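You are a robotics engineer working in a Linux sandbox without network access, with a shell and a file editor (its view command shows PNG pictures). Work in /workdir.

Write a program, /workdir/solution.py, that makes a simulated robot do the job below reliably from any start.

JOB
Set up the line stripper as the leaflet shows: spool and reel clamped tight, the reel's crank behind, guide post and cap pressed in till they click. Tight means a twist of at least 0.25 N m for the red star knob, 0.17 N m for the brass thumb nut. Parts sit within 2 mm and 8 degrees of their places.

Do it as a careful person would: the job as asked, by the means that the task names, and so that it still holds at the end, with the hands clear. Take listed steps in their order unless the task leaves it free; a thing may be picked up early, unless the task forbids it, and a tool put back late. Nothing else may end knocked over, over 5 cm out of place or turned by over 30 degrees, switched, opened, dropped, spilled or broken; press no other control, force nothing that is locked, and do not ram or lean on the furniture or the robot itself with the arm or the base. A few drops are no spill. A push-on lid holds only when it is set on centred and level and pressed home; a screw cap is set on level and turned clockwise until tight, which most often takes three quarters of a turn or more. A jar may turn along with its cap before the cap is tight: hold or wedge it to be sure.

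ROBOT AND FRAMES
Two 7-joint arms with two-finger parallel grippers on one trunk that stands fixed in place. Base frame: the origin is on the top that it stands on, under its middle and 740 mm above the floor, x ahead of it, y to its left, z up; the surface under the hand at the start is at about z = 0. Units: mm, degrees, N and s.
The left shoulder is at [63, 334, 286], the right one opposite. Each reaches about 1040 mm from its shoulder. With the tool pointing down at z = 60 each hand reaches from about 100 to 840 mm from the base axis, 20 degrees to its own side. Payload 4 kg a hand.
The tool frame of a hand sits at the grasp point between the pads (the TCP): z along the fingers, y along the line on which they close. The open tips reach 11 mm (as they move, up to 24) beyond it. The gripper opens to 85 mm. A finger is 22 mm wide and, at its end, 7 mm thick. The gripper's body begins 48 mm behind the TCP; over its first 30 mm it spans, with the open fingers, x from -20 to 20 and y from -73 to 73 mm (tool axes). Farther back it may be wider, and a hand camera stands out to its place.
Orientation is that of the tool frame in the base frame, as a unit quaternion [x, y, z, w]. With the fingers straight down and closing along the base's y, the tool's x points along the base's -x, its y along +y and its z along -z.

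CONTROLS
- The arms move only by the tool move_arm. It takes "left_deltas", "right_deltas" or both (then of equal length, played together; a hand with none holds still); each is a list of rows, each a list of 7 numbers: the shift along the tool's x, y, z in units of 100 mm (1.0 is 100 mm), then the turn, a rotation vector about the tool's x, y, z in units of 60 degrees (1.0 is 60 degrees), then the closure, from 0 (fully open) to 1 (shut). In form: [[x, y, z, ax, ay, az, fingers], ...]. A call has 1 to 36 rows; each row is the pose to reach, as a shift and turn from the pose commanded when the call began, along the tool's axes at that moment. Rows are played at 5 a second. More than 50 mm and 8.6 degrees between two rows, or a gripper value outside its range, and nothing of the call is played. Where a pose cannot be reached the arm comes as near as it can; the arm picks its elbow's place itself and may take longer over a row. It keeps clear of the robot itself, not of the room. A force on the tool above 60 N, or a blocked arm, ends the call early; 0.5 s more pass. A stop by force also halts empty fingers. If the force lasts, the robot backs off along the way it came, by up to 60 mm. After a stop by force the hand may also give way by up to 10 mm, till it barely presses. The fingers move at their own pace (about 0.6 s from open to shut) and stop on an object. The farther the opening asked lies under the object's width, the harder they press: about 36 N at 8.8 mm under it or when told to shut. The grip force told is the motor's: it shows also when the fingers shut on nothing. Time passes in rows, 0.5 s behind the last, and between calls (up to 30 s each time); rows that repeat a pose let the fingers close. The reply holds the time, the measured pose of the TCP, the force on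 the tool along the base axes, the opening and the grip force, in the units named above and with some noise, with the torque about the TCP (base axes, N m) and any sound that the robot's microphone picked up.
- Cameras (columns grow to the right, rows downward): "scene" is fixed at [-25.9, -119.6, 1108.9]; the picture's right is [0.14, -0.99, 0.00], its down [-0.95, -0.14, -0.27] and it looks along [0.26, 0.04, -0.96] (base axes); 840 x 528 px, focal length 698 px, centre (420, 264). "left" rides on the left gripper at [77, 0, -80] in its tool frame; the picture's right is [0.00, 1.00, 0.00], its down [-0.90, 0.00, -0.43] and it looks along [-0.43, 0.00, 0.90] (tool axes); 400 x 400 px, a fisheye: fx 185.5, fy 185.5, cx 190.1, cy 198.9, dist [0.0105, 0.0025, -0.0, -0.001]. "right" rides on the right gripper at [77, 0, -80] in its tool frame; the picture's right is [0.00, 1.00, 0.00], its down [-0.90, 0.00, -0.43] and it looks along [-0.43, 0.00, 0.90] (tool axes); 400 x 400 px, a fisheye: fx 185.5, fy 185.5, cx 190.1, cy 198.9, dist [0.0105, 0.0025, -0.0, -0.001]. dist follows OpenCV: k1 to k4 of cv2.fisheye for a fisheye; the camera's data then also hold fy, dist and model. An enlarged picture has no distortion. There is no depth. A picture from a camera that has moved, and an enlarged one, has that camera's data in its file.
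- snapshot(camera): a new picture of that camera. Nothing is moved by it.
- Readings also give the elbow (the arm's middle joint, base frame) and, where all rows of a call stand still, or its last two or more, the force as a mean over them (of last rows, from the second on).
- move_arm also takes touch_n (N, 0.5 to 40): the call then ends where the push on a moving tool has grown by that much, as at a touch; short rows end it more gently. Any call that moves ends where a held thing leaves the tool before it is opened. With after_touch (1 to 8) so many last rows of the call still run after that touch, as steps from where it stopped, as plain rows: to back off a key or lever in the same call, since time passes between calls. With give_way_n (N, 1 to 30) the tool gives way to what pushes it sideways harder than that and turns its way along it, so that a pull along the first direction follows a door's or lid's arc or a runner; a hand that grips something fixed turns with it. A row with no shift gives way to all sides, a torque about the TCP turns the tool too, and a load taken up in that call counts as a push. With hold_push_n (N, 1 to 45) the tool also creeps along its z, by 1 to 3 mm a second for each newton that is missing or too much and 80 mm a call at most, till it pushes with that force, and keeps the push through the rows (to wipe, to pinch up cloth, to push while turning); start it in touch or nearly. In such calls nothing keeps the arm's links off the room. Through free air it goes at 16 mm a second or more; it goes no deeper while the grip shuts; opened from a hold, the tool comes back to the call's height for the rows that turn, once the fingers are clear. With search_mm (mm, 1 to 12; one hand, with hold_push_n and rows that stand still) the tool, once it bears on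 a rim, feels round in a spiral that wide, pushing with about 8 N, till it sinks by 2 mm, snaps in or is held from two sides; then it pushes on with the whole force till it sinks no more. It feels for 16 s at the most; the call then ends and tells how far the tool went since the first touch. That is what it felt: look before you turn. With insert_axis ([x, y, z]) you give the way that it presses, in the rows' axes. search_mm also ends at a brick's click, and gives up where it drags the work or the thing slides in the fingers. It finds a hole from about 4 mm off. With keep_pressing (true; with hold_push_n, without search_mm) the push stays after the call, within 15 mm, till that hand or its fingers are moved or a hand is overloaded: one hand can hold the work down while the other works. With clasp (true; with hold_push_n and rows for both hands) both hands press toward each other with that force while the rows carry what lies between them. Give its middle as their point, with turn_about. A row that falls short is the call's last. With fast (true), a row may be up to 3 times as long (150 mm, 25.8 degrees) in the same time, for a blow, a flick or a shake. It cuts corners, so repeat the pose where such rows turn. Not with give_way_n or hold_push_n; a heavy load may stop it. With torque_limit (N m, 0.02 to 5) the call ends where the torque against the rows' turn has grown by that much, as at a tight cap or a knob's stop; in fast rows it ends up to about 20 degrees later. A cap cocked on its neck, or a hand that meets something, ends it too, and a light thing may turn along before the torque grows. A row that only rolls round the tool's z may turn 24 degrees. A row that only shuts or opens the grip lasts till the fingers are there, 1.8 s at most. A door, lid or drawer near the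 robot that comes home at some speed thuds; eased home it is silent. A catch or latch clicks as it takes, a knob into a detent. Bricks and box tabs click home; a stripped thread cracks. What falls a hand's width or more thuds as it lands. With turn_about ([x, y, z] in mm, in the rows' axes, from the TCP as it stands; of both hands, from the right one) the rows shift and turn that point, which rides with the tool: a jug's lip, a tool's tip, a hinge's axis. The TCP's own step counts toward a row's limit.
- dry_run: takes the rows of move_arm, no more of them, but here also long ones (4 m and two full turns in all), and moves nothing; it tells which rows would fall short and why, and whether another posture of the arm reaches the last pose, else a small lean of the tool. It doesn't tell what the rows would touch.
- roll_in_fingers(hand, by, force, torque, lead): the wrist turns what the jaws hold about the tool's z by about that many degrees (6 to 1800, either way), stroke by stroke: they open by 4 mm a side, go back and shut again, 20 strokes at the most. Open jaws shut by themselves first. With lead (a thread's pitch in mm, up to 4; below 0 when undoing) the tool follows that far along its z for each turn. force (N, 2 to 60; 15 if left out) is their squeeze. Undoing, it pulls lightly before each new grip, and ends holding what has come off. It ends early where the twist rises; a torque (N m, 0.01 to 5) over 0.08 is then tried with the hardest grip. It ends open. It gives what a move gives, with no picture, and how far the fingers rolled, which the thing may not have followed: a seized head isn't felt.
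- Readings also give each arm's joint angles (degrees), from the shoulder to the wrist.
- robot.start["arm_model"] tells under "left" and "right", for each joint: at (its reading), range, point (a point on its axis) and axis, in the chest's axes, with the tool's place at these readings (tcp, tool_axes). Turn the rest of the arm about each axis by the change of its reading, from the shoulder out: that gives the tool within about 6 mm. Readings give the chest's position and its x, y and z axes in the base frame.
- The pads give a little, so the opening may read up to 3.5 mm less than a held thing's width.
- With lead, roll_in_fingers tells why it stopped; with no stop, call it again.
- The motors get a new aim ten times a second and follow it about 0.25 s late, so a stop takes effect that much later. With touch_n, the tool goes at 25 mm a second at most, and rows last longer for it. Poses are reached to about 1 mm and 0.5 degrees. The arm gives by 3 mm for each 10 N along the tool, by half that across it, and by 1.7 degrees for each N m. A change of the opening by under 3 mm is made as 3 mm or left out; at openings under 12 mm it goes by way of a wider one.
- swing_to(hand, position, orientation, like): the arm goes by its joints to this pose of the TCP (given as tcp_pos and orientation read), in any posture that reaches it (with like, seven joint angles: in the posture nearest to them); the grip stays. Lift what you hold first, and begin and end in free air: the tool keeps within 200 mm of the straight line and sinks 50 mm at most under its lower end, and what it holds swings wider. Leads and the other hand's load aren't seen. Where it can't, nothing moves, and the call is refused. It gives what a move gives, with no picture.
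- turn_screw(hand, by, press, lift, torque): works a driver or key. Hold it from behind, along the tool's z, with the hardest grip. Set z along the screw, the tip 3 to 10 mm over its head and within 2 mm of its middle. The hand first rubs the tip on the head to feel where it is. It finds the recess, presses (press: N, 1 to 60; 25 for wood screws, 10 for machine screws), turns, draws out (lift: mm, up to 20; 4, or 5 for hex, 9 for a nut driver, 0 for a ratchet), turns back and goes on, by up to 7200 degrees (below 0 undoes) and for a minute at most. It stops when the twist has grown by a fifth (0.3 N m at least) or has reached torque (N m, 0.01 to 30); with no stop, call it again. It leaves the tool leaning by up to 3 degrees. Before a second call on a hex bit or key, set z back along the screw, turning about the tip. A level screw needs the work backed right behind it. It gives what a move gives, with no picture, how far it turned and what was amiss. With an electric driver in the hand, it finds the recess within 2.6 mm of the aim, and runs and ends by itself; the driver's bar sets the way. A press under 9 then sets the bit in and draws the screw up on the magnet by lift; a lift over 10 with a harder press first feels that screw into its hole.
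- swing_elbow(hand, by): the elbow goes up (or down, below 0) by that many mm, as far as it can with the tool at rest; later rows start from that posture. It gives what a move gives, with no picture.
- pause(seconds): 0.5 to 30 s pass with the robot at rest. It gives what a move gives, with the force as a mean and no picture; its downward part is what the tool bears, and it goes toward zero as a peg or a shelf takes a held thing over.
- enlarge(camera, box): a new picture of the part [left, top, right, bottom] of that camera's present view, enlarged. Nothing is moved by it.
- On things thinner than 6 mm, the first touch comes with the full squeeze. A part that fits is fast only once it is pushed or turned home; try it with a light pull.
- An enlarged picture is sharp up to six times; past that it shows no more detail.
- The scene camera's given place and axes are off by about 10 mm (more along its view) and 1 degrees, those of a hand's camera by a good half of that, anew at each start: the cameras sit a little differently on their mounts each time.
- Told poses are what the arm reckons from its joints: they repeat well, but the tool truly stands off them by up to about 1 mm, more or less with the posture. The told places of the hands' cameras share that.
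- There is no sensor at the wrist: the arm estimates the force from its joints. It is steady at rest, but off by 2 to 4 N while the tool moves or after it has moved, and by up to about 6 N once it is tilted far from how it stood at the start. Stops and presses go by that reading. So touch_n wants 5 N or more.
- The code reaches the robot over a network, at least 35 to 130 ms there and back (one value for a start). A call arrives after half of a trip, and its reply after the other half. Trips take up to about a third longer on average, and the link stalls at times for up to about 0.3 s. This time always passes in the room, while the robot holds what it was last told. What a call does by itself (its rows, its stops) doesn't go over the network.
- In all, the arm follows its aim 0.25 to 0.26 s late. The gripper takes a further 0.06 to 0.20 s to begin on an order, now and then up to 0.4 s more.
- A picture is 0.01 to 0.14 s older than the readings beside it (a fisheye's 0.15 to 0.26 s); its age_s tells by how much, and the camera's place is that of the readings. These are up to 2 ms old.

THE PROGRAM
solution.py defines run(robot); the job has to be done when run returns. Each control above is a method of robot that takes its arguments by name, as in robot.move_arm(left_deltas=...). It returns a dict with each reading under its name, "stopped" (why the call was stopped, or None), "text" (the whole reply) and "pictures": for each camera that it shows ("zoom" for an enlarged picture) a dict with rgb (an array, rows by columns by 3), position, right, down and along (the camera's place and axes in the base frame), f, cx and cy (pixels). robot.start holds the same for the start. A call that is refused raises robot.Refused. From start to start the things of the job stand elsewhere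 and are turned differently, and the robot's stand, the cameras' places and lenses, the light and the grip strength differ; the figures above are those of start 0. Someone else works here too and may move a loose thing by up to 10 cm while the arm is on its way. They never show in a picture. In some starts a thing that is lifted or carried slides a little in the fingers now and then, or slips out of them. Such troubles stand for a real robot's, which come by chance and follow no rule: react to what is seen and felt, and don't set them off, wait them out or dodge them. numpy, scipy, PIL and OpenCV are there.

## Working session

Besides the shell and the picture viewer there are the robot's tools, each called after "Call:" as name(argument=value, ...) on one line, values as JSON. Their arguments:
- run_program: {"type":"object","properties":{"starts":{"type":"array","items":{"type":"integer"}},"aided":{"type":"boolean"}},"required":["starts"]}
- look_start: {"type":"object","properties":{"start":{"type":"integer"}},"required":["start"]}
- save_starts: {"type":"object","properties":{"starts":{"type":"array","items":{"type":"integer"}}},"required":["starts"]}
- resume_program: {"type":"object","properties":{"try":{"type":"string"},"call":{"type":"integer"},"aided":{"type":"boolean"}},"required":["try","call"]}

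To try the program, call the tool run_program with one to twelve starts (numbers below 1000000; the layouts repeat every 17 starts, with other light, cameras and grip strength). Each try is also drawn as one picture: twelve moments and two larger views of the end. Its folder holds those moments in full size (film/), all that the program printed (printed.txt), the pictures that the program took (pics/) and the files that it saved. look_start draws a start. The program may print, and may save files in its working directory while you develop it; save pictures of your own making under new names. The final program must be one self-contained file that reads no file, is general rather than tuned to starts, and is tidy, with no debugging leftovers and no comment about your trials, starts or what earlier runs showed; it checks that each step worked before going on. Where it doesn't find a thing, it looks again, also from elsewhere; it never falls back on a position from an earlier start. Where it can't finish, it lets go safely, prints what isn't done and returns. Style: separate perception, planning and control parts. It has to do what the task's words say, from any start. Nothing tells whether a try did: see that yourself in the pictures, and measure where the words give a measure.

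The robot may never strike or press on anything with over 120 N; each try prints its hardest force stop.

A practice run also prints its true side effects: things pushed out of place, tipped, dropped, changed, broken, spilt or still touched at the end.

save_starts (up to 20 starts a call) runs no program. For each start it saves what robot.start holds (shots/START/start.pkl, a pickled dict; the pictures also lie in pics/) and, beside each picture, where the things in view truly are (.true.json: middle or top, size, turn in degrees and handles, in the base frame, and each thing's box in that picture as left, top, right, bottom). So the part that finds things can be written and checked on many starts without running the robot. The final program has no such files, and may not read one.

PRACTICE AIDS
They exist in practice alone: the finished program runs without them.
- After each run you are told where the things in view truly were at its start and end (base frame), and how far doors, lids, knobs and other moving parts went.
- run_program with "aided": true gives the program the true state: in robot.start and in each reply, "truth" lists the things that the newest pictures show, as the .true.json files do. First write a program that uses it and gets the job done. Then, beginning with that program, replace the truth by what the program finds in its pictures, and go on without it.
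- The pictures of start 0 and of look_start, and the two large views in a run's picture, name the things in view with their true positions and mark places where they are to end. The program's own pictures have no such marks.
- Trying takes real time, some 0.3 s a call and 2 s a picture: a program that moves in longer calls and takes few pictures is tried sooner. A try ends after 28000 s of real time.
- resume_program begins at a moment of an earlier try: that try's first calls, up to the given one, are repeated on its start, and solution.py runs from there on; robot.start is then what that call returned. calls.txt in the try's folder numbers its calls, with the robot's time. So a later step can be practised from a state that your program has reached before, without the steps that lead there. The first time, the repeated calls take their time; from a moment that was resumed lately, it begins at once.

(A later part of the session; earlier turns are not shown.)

```bash
cd /workdir && ls -la . src dev && wc -l src/*.py && cat src/a_geometry.py
```

```text
.:
total 196
drwxr-xr-x 10 agent agent  4096 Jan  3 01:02 .
drwxr-xr-x 22 root  root   4096 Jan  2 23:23 ..
drwx------  3 agent agent  4096 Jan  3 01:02 .config
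-rw-r--r--  1 agent agent   277 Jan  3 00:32 build.py
-rw-r--r--  1 agent agent  2672 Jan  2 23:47 cal0.py
-rw-r--r--  1 agent agent  2275 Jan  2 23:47 cal1.py
-rw-r--r--  1 agent agent 57457 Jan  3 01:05 core.py
drwxr-xr-x  2 agent agent  4096 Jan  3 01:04 dev
-rw-r--r--  1 agent agent   453 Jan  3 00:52 ed.py
-rw-r--r--  1 agent agent  6182 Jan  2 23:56 lib0.py
-rw-r--r--  1 agent agent   582 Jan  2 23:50 m.py
-rw-r--r--  1 agent agent   624 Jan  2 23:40 mont.py
-rw-r--r--  1 agent agent  1612 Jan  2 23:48 ortho.py
drwxr-xr-x  2 agent agent  4096 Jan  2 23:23 pics
-rwxr-xr-x  1 agent agent   343 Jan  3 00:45 py
drwxr-xr-x 30 agent agent  4096 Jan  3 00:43 runs
drwxr-xr-x 19 agent agent  4096 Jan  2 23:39 shots
-rw-r--r--  1 agent agent   392 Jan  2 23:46 show.py
-rw-r--r--  1 agent agent 39616 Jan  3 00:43 solution.py
drwxr-xr-x  2 agent agent  4096 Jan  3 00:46 src
drwxr-xr-x  3 agent agent  4096 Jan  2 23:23 start0
-rw-r--r--  1 agent agent  1234 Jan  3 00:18 t.py
drwxr-xr-x  2 agent agent  4096 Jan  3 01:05 tmp

dev:
total 36
drwxr-xr-x  2 agent agent 4096 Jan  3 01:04 .
drwxr-xr-x 10 agent agent 4096 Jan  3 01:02 ..
-rw-r--r--  1 agent agent 4106 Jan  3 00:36 collect.py
-rw-r--r--  1 agent agent 2101 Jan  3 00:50 data.py
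-rw-r--r--  1 agent agent 1318 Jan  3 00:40 ik.py
-rw-r--r--  1 agent agent 1023 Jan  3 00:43 spy.py
-rw-r--r--  1 agent agent  986 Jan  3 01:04 tune.py
-rw-r--r--  1 agent agent 1514 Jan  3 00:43 x.py

src:
total 76
drwxr-xr-x  2 agent agent  4096 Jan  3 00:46 .
drwxr-xr-x 10 agent agent  4096 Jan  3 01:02 ..
-rw-r--r--  1 agent agent 13050 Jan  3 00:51 a_geometry.py
-rw-r--r--  1 agent agent  9421 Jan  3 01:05 b_models.py
-rw-r--r--  1 agent agent  8704 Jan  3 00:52 c_cameras.py
-rw-r--r--  1 agent agent 14503 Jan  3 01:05 d_finding.py
-rw-r--r--  1 agent agent  8137 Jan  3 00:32 e_planning.py
-rw-r--r--  1 agent agent  3637 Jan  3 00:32 g_control.py
  340 src/a_geometry.py
  190 src/b_models.py
  171 src/c_cameras.py
  274 src/d_finding.py
  167 src/e_planning.py
   87 src/g_control.py
 1229 total
"""Sets up the line stripper as its leaflet shows.

Parts of the program: geometry and models, perception, planning, control, and the job itself.
Lengths are in mm, angles in degrees; a pose is a 4 x 4 matrix in the base frame.
"""
import itertools
from dataclasses import dataclass
from functools import cached_property, lru_cache

import cv2
import numpy as np
from scipy.optimize import least_squares
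from scipy.spatial.transform import Rotation

# ======================================================================================
# Geometry
# ======================================================================================

UP = np.array([0.0, 0.0, 1.0])


def pose(at=(0, 0, 0), yaw=0.0, pitch=0.0, roll=0.0):
    result = np.eye(4)
    if yaw or pitch or roll:
        result[:3, :3] = Rotation.from_euler("ZYX", [yaw, pitch, roll], degrees=True).as_matrix()
    result[:3, 3] = at
    return result


def twist(shift, turn):
    """The pose made of a shift and a rotation vector."""
    result = pose(shift)
    result[:3, :3] = Rotation.from_rotvec(turn, degrees=True).as_matrix()
    return result


def inverse(frame):
    result = np.eye(4)
    result[:3, :3] = frame[:3, :3].T
    result[:3, 3] = -frame[:3, 3] @ frame[:3, :3]
    return result


def apply(frame, points):
    return np.asarray(points, float) @ frame[:3, :3].T + frame[:3, 3]


def shifted(frame, by):
    return pose(by) @ frame


def turn_of(frame):
    return Rotation.from_matrix(frame[:3, :3]).as_rotvec(degrees=True)


def length(vectors):
    return np.linalg.norm(vectors, axis=-1)


def unit(vectors):
    return vectors / np.maximum(length(vectors), 1e-9)[..., None]


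def wrap(angle, period=360):
    return (angle + period / 2) % period - period / 2


def bearing(vector):
    return float(np.degrees(np.arctan2(vector[1], vector[0])))


def heading(angle):
    angle = np.radians(angle)
    return np.stack([np.cos(angle), np.sin(angle), 0 * angle], axis=-1)


def angle_between(a, b):
    return float(np.degrees(np.arccos(np.clip(unit(a) @ unit(b), -1, 1))))


def tilt_of(frame):
    return angle_between(frame[:3, 2], UP)


def lean_of(axis):
    """The rotation vector that takes the vertical to this axis."""
    return unit(np.array([-axis[1], axis[0], 0.0])) * angle_between(axis, UP)


def yaw_of(frame):
    """The turn about the vertical that is left once the frame's lean is taken out."""
    return bearing([frame[0, 0] + frame[1, 1], frame[1, 0] - frame[0, 1]])


def grid(*axes):
    return np.stack(np.meshgrid(*axes, indexing="ij"), axis=-1).reshape(-1, len(axes)).astype(float)


def spread(half, step):
    """The middles of equal pieces of -half..half, each at most a step long."""
    count = max(1, int(np.ceil(2 * half / step)))
    return (np.arange(count) + 0.5) * 2 * half / count - half


class Solids:
    """A set of boxes and cylinders, each given by its frame and its half sizes."""

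    def __init__(self, frames=(), halves=(), rounds=(), bevels=()):
        self.frames = np.reshape(frames, (-1, 4, 4))
        self.halves = np.reshape(halves, (-1, 3)).astype(float)
        self.rounds = np.array(rounds, bool)
        self.bevels = np.array(bevels, float)

    def _fields(self):
        return self.frames, self.halves, self.rounds, self.bevels

    def __add__(self, other):
        return Solids(*(np.concatenate(pair) for pair in zip(self._fields(), other._fields())))

    def __iter__(self):
        return zip(*self._fields())

    def only(self, chosen):
        return Solids(*(field[chosen] for field in self._fields()))

    def moved(self, frame):
        return Solids(frame @ self.frames, self.halves, self.rounds, self.bevels)

    def _local(self, points):
        return (np.reshape(points, (1, -1, 3)) - self.frames[:, None, :3, 3]) @ self.frames[:, :3, :3]

    def distances(self, points):
        local = self._local(points)
        beyond = np.abs(local) - self.halves[:, None]
        beyond[self.rounds, :, 0] = length(local[self.rounds, :, :2]) - self.halves[self.rounds, :1]
        beyond[self.rounds, :, 1] = -1e6
        deepest = np.maximum(np.maximum(beyond[..., 0], beyond[..., 1]), beyond[..., 2])
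        return length(np.maximum(beyond, 0)) + np.minimum(deepest, 0)

    def distance(self, points):
        """Each point's distance from the nearest solid, negative inside it."""
        return self.distances(points).min(axis=0, initial=1e6)

    def near(self, points, radius):
        return self.only(self.distances(points).min(axis=1) < radius)

    def heights(self, points, levels):
        """Under each point, the highest of these levels at which a solid ends."""
        heights = np.zeros(len(points))
        for level in sorted(levels):
            heights[self.distance(points * (1, 1, 0) + UP * (level - 2.5)) < 0.5] = level
        return heights

    def hide(self, eye, points):
        """For each point, whether a solid stands between it and the eye."""
        start = self._local(eye)
        way = self._local(points) - start + 1e-9
        halves = self.halves[:, None] - 0.3
        first, second = (-halves - start) / way, (halves - start) / way
        enter, leave = np.minimum(first, second), np.maximum(first, second)
        start, way = start[self.rounds, :, :2], way[self.rounds, :, :2]
        speed = (way ** 2).sum(axis=-1)
        nearest = -(start * way).sum(axis=-1) / speed
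        chord = nearest ** 2 - ((start ** 2).sum(axis=-1) - halves[self.rounds, :, 0] ** 2) / speed
        chord = np.sign(chord) * np.sqrt(np.abs(chord))
        enter[self.rounds, :, :2] = (nearest - chord)[..., None]
        leave[self.rounds, :, :2] = (nearest + chord)[..., None]
        return (enter.max(axis=-1, initial=0) < leave.min(axis=-1, initial=1)).any(axis=0)


def joined(many):
    return sum(many, Solids())


def box(x, y, z):
    """A box from its three ranges; a single number stands for minus to plus that much."""
    ends = np.array([(-span, span) if np.isscalar(span) else sorted(span) for span in (x, y, z)])
    return Solids([pose(ends.mean(axis=1))], [np.ptp(ends, axis=1) / 2], [False], [0])


def cylinder(radius, z, at=(0, 0), bevel=0.0):
    halves = (radius, radius, abs(z[1] - z[0]) / 2)
    return Solids([pose((*at, np.mean(z)))], [halves], [True], [bevel])


def drum(radius, y, at, bevel=0.0):
    """A cylinder along y, whose axis goes through at = (x, z)."""
    return cylinder(radius, y, (at[0], -at[1]), bevel).moved(pose(roll=-90))


class Edges:
    """Samples of edges: the point, the tangent and the normals of the two faces that meet there.

    A smooth sample lies on a round face and shows only where it is on the outline.
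    """

    def __init__(self, points, tangents, first, second, smooth=False):
        self.points = np.asarray(points, float)
        self.tangents, self.first, self.second = (
            np.broadcast_to(vectors, self.points.shape) for vectors in (tangents, first, second))
        self.smooth = np.broadcast_to(smooth, len(self.points))

    def _fields(self):
        return self.points, self.tangents, self.first, self.second, self.smooth

    @staticmethod
    def join(many):
        return Edges(*(np.concatenate(fields) for fields in zip(*(one._fields() for one in many))))

    def only(self, chosen):
        return Edges(*(field[chosen] for field in self._fields()))

    def at_most(self, count):
        return self.only(np.argsort(np.arange(len(self.points)) * 0.618034 % 1)[:count])

    def moved(self, frame):
        turn = frame[:3, :3].T
        return Edges(apply(frame, self.points), self.tangents @ turn, self.first @ turn,
                     self.second @ turn, self.smooth)

    def facing(self, eye):
        sight = eye - self.points
        first, second = (sight * self.first).sum(axis=1) > 0, (sight * self.second).sum(axis=1) > 0
        return self.only(np.where(self.smooth, first ^ second, first | second))


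def rim_edges(radius, z, step, slopes=(0, 0)):
    """A circle about z; slopes are the angles of its two faces' normals, from up to outward."""
    outward = heading(np.degrees(spread(np.pi, min(0.5, step / radius))))
    normals = [outward * np.sin(slope) + UP * np.cos(slope) for slope in np.radians(slopes)]
    return Edges(outward * radius + UP * z, np.cross(UP, outward), *normals)


def cylinder_edges(halves, bevel, step):
    radius, _, half = halves
    rims = [(radius, half, (0, 90)), (radius, -half, (90, 180))]
    if bevel:
        rims = [(radius - bevel, half, (0, 45)), (radius, half - bevel, (45, 90)),
                (radius, bevel - half, (90, 135)), (radius - bevel, -half, (135, 180))]
    angles, heights = grid(np.arange(0, 360, 15), spread(half - bevel, step)).T
    sides = Edges(heading(angles) * radius + np.outer(heights, UP), UP,
                  heading(angles - 7.5), heading(angles + 7.5), True)
    return Edges.join([rim_edges(r, z, step, slopes) for r, z, slopes in rims] + [sides])


def box_edges(halves, step):
    edges = []
    for along, first, second in itertools.product(range(3), (-1, 1), (-1, 1)):
        axes = np.roll(np.eye(3), -along, axis=0) * [[1], [first], [second]]
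        points = np.outer(spread(halves[along], step), axes[0]) + (axes[1] + axes[2]) * halves
        edges.append(Edges(points, *axes))
    return Edges.join(edges)


def face_points(halves, is_round, step):
    """Points spread over the faces of one solid, with their normals."""
    points, normals = [], []
    for axis, side in itertools.product([2] if is_round else range(3), (-1, 1)):
        face = grid(*([side * half] if k == axis else spread(half, step) for k, half in enumerate(halves)))
        if is_round:
            face = face[length(face[:, :2]) < 0.9 * halves[0]]
        points.append(face)
        normals.append(np.tile(side * np.eye(3)[axis], (len(face), 1)))
    if is_round:
        angles, heights = grid(np.degrees(spread(np.pi, step / halves[0])), spread(halves[2], step)).T
        points.append(heading(angles) * halves[0] + np.outer(heights, UP))
        normals.append(heading(angles))
    normals = np.concatenate(normals)
    return Edges(np.concatenate(points), normals, normals, normals)


@dataclass(frozen=True)
class Hole:
    """The mouth of a round or square hole in a level face."""
    width: float
    at: tuple
    square: bool = False
    below: bool = False

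    def edges(self, step):
        if self.square:
            side = Edges(grid([self.width / 2], spread(self.width / 2, step / 2), [0]), (0, 1, 0), UP, UP)
            mouth = Edges.join([side.moved(pose(yaw=yaw)) for yaw in (0, 90, 180, 270)])
        else:
            mouth = rim_edges(self.width / 2, 0, step / 2)
        return mouth.moved(pose(self.at, roll=180 * self.below))


def through(width, height, square=False):
    return Hole(width, (0, 0, height), square), Hole(width, (0, 0, 0), square, below=True)


@dataclass(eq=False)
class Shape:
    """What a thing looks like. Its origin is under its middle, as it stands upright."""
    solids: Solids
    colour: str
    step: float                 # spacing of its edge samples
    period: float = 0           # the turn about z after which it looks the same; 0 if it is round
    holes: tuple = ()
    painted: tuple = None       # which solids have the colour, if not all

    @cached_property
    def edges(self):
        edges = Edges.join([
            (cylinder_edges(halves, bevel, self.step) if is_round else box_edges(halves, self.step)).moved(frame)
            for frame, halves, is_round, bevel in self.solids])
        covered = sum(self.solids.distance(edges.points + 0.4 * (a * edges.first + b * edges.second)) < -0.1
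                      for a, b in ((1, -1), (-1, 1), (1, 1)))
        square = np.abs((edges.first * edges.second).sum(axis=1)) < 0.1
        real = np.where(square, covered % 2 == 0, self.solids.distance(edges.points) > -0.1)
        return Edges.join([edges.only(real)] + [hole.edges(self.step) for hole in self.holes])

    @cached_property
    def skin(self):
        """Points of the faces that have the shape's colour."""
        solids = self.solids if self.painted is None else self.solids.only(list(self.painted))
        skin = Edges.join([face_points(halves, is_round, 2 * self.step).moved(frame)
                           for frame, halves, is_round, _ in solids])
        bare = self.solids.distance(skin.points + 0.4 * skin.first) > 0
        for hole in self.holes:
            bare &= length(skin.points - hole.at) > 0.7 * hole.width
        return skin.only(bare)

    @cached_property
    def middle(self):
        return (self.edges.points.min(axis=0) + self.edges.points.max(axis=0)) / 2

    @cached_property
    def heart(self):
        """The middle of what has the shape's colour."""
        return (self.skin.points.min(axis=0) + self.skin.points.max(axis=0)) / 2

    @cached_property
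    def radius(self):
        return float(length(self.edges.points - self.middle).max())

    def lowest(self, frame):
        return float((self.edges.points @ frame[2, :3]).min() + frame[2, 3])
```

```bash
cd /workdir && cat src/b_models.py
```

```text
# ======================================================================================
# Models: the stripper, its parts, the furniture and the robot
# ======================================================================================

SHAFT, SOCKET, CRADLE = (0, 155), (45, 50), (-25, -105)
STUDS = ((-25, -23), (-25, -187))

STRIPPER = Shape(
    joined([box(59.5, (96, 214), (12, 55.5)), box(80, (-230, 225), (0, 12)),
            cylinder(14.5, (55, 59.6), SHAFT), box(6, (149, 161), (59, 148)), cylinder(5, (147, 171), SHAFT, 1),
            cylinder(14, (12, 36), SOCKET), box((-49, -1), (-220, 10), (12, 22)),
            box((-41, -9), (-41.5, 5), (22, 28)), box((-41, -9), (-215, -168.5), (22, 28)),
            box((-41, -37.5), (-135, -75), (22, 28)), box((-12.5, -9), (-135, -75), (22, 28)),
            *(cylinder(3, (28, 47), stud, 1) for stud in STUDS)]),
    "brass", 6, 360, (Hole(15.4, (*SOCKET, 36)),), painted=(0,))
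LEAFLET = Shape(box(1, 210, (0, 297)).moved(pose((-96, 0, 4.5), pitch=30)), "white", 12, 360)
WIDE_BOARD = Shape(box(125, 100, (0, 10)), "wood", 8, 180)
NARROW_BOARD = Shape(box(28, 105, (0, 10)) + cylinder(12, (10, 30), (0, 70)), "wood", 5, 360)

LEAFLET_STAND = box((0, 100), 210, (0, 100)) + box(98, 210, (0, 20))

# The stripper is fixed to its bench. In its frame: the bench's top, the walls and the bench next to it.
BENCH = ((-415, -600, 0), (415, 600, 0))
ROOM = joined([box(900, 1500, (-100, 0)), box((412, 600), 1500, (0, 1500)),
               box(900, (-800, -598), (0, 1500)), box(415, (640, 1200), (0, 130)),
               box((195, 415), (640, 1200), (0, 280))])


@dataclass(frozen=True)
class Handle:
    """Where a part may be pinched: along a stretch of a line parallel to its z axis."""
    width: float
    z: tuple
    yaws: tuple = tuple(range(0, 360, 15))


@dataclass(eq=False)
class Kind:
    """A kind of part, and how it goes onto the stripper."""
    name: str
    shape: Shape
    handle: Handle
    entry: float                # how far above its seat it first meets the stripper
    reversible: bool = False    # the same both ways up
    slants: tuple = (0, 10, 20)  # angles between the fingers and its axis at which it may be fitted
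    stays_up: float = 0         # how far above its seat it rests until it is pressed or screwed
    lead: float = 0             # of its thread
    tight: float = 0            # the twist that it needs, N m
    clicks: bool = False


def star_knob():
    lobe = cylinder(5.2, (4, 15.5), (16.7, 0)) + box((6, 16.7), 5.2, (4, 15.5))
    return cylinder(11, (0, 16)) + joined(lobe.moved(pose(yaw=yaw)) for yaw in range(0, 360, 60))


def braid_reel():
    half = drum(41.5, (26, 32), (0, 56)) + drum(38.5, (32, 37), (0, 56)) + drum(2.6, (-26, 26), (35, 44))
    crank = joined([drum(8.3, (37, 49), (-6, 45)), box(6, (49, 52), 22.5).moved(pose((3, 0, 59), pitch=34)),
                    drum(8.6, (52, 73.5), (16, 79), 2)])
    return joined([drum(26.8, (-26, 26), (0, 56)), box(62, 11.5, (0, 6)), box(13, 26, (88, 95.5)),
                   half, half.moved(pose(yaw=180)), crank])


QUARTERS = (0, 90, 180, 270)
PLATE = Kind("silver drive plate", Shape(cylinder(28, (0, 10), bevel=1), "white", 3, 90, through(12.6, 10, True)),
             Handle(56, (0, 10), QUARTERS), entry=111, reversible=True, slants=(25, 32, 40))
SPOOL = Kind("cream take-up spool",
             Shape(joined([cylinder(52, (0, 4.5)), cylinder(25, (4, 65)), cylinder(52, (64.5, 69)),
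                           cylinder(16.8, (69, 80))]), "cream", 4, 90, through(12.6, 80, True)),
             Handle(34, (69, 80), QUARTERS), entry=101)
DISC = Kind("black clamp disc", Shape(cylinder(28, (0, 10), bevel=1), "black", 3, 0, through(13.3, 10)),
            Handle(56, (0, 10)), entry=21, reversible=True)
KNOB = Kind("red star knob", Shape(star_knob(), "red", 2.5, 60, through(10.5, 16)),
            Handle(39.5, (4, 15.5), tuple(range(0, 360, 60))), entry=11, stays_up=9, lead=1.5, tight=0.25)
POST = Kind("steel guide post",
            Shape(joined([cylinder(6, (0, 18)), cylinder(8, (18, 72)), cylinder(3.5, (71, 105), bevel=1)]),
                  "steel", 3),
            Handle(16, (46, 72)), entry=18, stays_up=1.5, clicks=True)
ROLLER = Kind("brass guide roller",
              Shape(joined([cylinder(15, (0, 8)), cylinder(13, (8, 12)), cylinder(15, (12, 20))]),
                    "brass", 2, 0, through(10, 20)),
              Handle(30, (0, 20)), entry=33, reversible=True)
CAP = Kind("blue roller cap",
           Shape(cylinder(9, (0, 13)) + cylinder(7, (13, 15)), "blue", 1.5, 0, (Hole(8.4, (0, 0, 0), below=True),)),
           Handle(18, (0, 13)), entry=11, stays_up=1.5, clicks=True)
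REEL = Kind("small braid reel", Shape(braid_reel(), "green", 4, 360, painted=(0,)),
            Handle(26, (86, 95.5), (90, 270)), entry=7)
CLAMP = Kind("black foot clamp", Shape(box(28, 11, (0, 10)), "black", 2.5, 180, through(9, 10)),
             Handle(22, (0, 10), (0, 180)), entry=19, reversible=True)
NUT = Kind("brass thumb nut", Shape(cylinder(12.1, (4, 14)) + cylinder(7, (0, 4)), "brass", 2, 0, through(6.6, 14)),
           Handle(24.5, (4, 14)), entry=9, stays_up=7, lead=1.0, tight=0.17)

# The leaflet's steps: each part, and its seat in the stripper's frame.
STEPS = ((PLATE, pose((*SHAFT, 60))), (SPOOL, pose((*SHAFT, 70))), (DISC, pose((*SHAFT, 150))),
         (KNOB, pose((*SHAFT, 160))), (POST, pose((*SOCKET, 18))), (ROLLER, pose((*SOCKET, 90.6))),
         (CAP, pose((*SOCKET, 112.3))), (REEL, pose((*CRADLE, 22), -90)),
         *((CLAMP, pose((*stud, 28), -90)) for stud in STUDS),
         *((NUT, pose((*stud, 38))) for stud in STUDS))

SHOULDERS = {"left": np.array([60.0, 330.0, 286.0]), "right": np.array([60.0, -330.0, 286.0])}
SIDES = {"left": 1, "right": -1}
UPPER_ARM, FOREARM, HAND_LENGTH, FULL_OPENING = 421.0, 314.0, 309.5, 85.0
TRUNK = joined([*(cylinder(52, (0, 340), shoulder[:2]) for shoulder in SHOULDERS.values()),
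                cylinder(55, (0, 100), (-5, 0)), box((-130, 65), 30, (95, 125)), box((-130, 20), 30, (125, 900))])


def tip_reach(opening):
    """How far the fingertips stand beyond the TCP at this opening."""
    return float(np.sqrt(57.5 ** 2 - (opening / 2 - 5.7) ** 2)) - 33.0


@lru_cache(maxsize=None)
def hand_solids(opening):
    """The hand in the tool frame, as (solids, the room to be kept round them) from the tips back."""
    def link(half_width, start, end):
        along = np.subtract(end, start)
        return box(half_width, (-4, length(along) + 4), 6).moved(pose((0, *start), roll=bearing(along)))

    def both(solids):
        return solids + solids.moved(pose(yaw=180))

    y, tip = opening / 2, tip_reach(opening)
    swing = np.arcsin(37 / 57.5) - np.arcsin((y - 5.7) / 57.5) - 0.126
    elbow = (30.6 + 31.8 * np.cos(swing), -83.5 + 31.8 * np.sin(swing))
    inner, outer = (y + 7.5, tip - 44.5), (y + 25.5, tip - 51)
    pads = box(11, (y, y + 7), (tip - 37.5, tip))
    links = joined([box(7.5, (y + 7, y + 12), (tip - 44, tip - 6)), link(19, (13.2, -77.5), inner),
                    link(13, inner, outer), link(13, outer, elbow), link(13, elbow, (30.6, -83.5))])
    body = joined([box(15, 27, (-70, -48)), box(15, 42, (-98, -70)), cylinder(40, (-230, -98)),
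                   box((-57, -33), 17, (-120, -82)), box(14, 15, 13).moved(pose((81, 0, -98), pitch=-25)),
                   box((37, 68), 8, (-126, -106)), box((37, 79), 48, (-165, -132))])
    return (both(pads), 1.0), (both(links), 1.5), (body, 5.0)


@lru_cache(maxsize=None)
def hand_points(opening):
    """Points all over the hand, and the room that each needs."""
    points, margins = [], []
    for (solids, margin), step in zip(hand_solids(opening), (6, 10, 13)):
        for frame, halves, is_round, _ in solids:
            if is_round:
                surface = face_points(halves, True, step).points
            else:
                surface = grid(*(np.linspace(-half, half, int(2 * half / step) + 2) for half in halves))
                surface = surface[np.isclose(np.abs(surface), halves).any(axis=1)]
            points.append(apply(frame, surface))
            margins.append(np.full(len(surface), margin))
    return np.concatenate(points), np.concatenate(margins)


@dataclass(eq=False)
class Thing:
    shape: Shape
    frame: np.ndarray
    kind: Kind = None
    fitted: bool = False

    @property
    def middle(self):
        return apply(self.frame, self.shape.middle)

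    @property
    def solids(self):
        return self.shape.solids.moved(self.frame)


class World:
    """What has been found so far, and where."""

    def __init__(self):
        self.things = []
        self.stripper = None

    def loose(self, kind=None):
        return [thing for thing in self.things
                if thing.kind and not thing.fitted and kind in (None, thing.kind)]

    def screens(self, *without):
        """All that may stand between a camera and a thing."""
        return TRUNK + joined(thing.solids for thing in self.things if thing not in without)

    def obstacles(self, *without):
        """All that a hand has to keep clear of."""
        extras = {LEAFLET: LEAFLET_STAND}
        room = ROOM.moved(self.stripper.frame) if self.stripper else box(2000, 2000, (-100, 270))
        return joined([self.screens(*without), room,
                       *(extras[thing.shape].moved(thing.frame) for thing in self.things if thing.shape in extras)])
```

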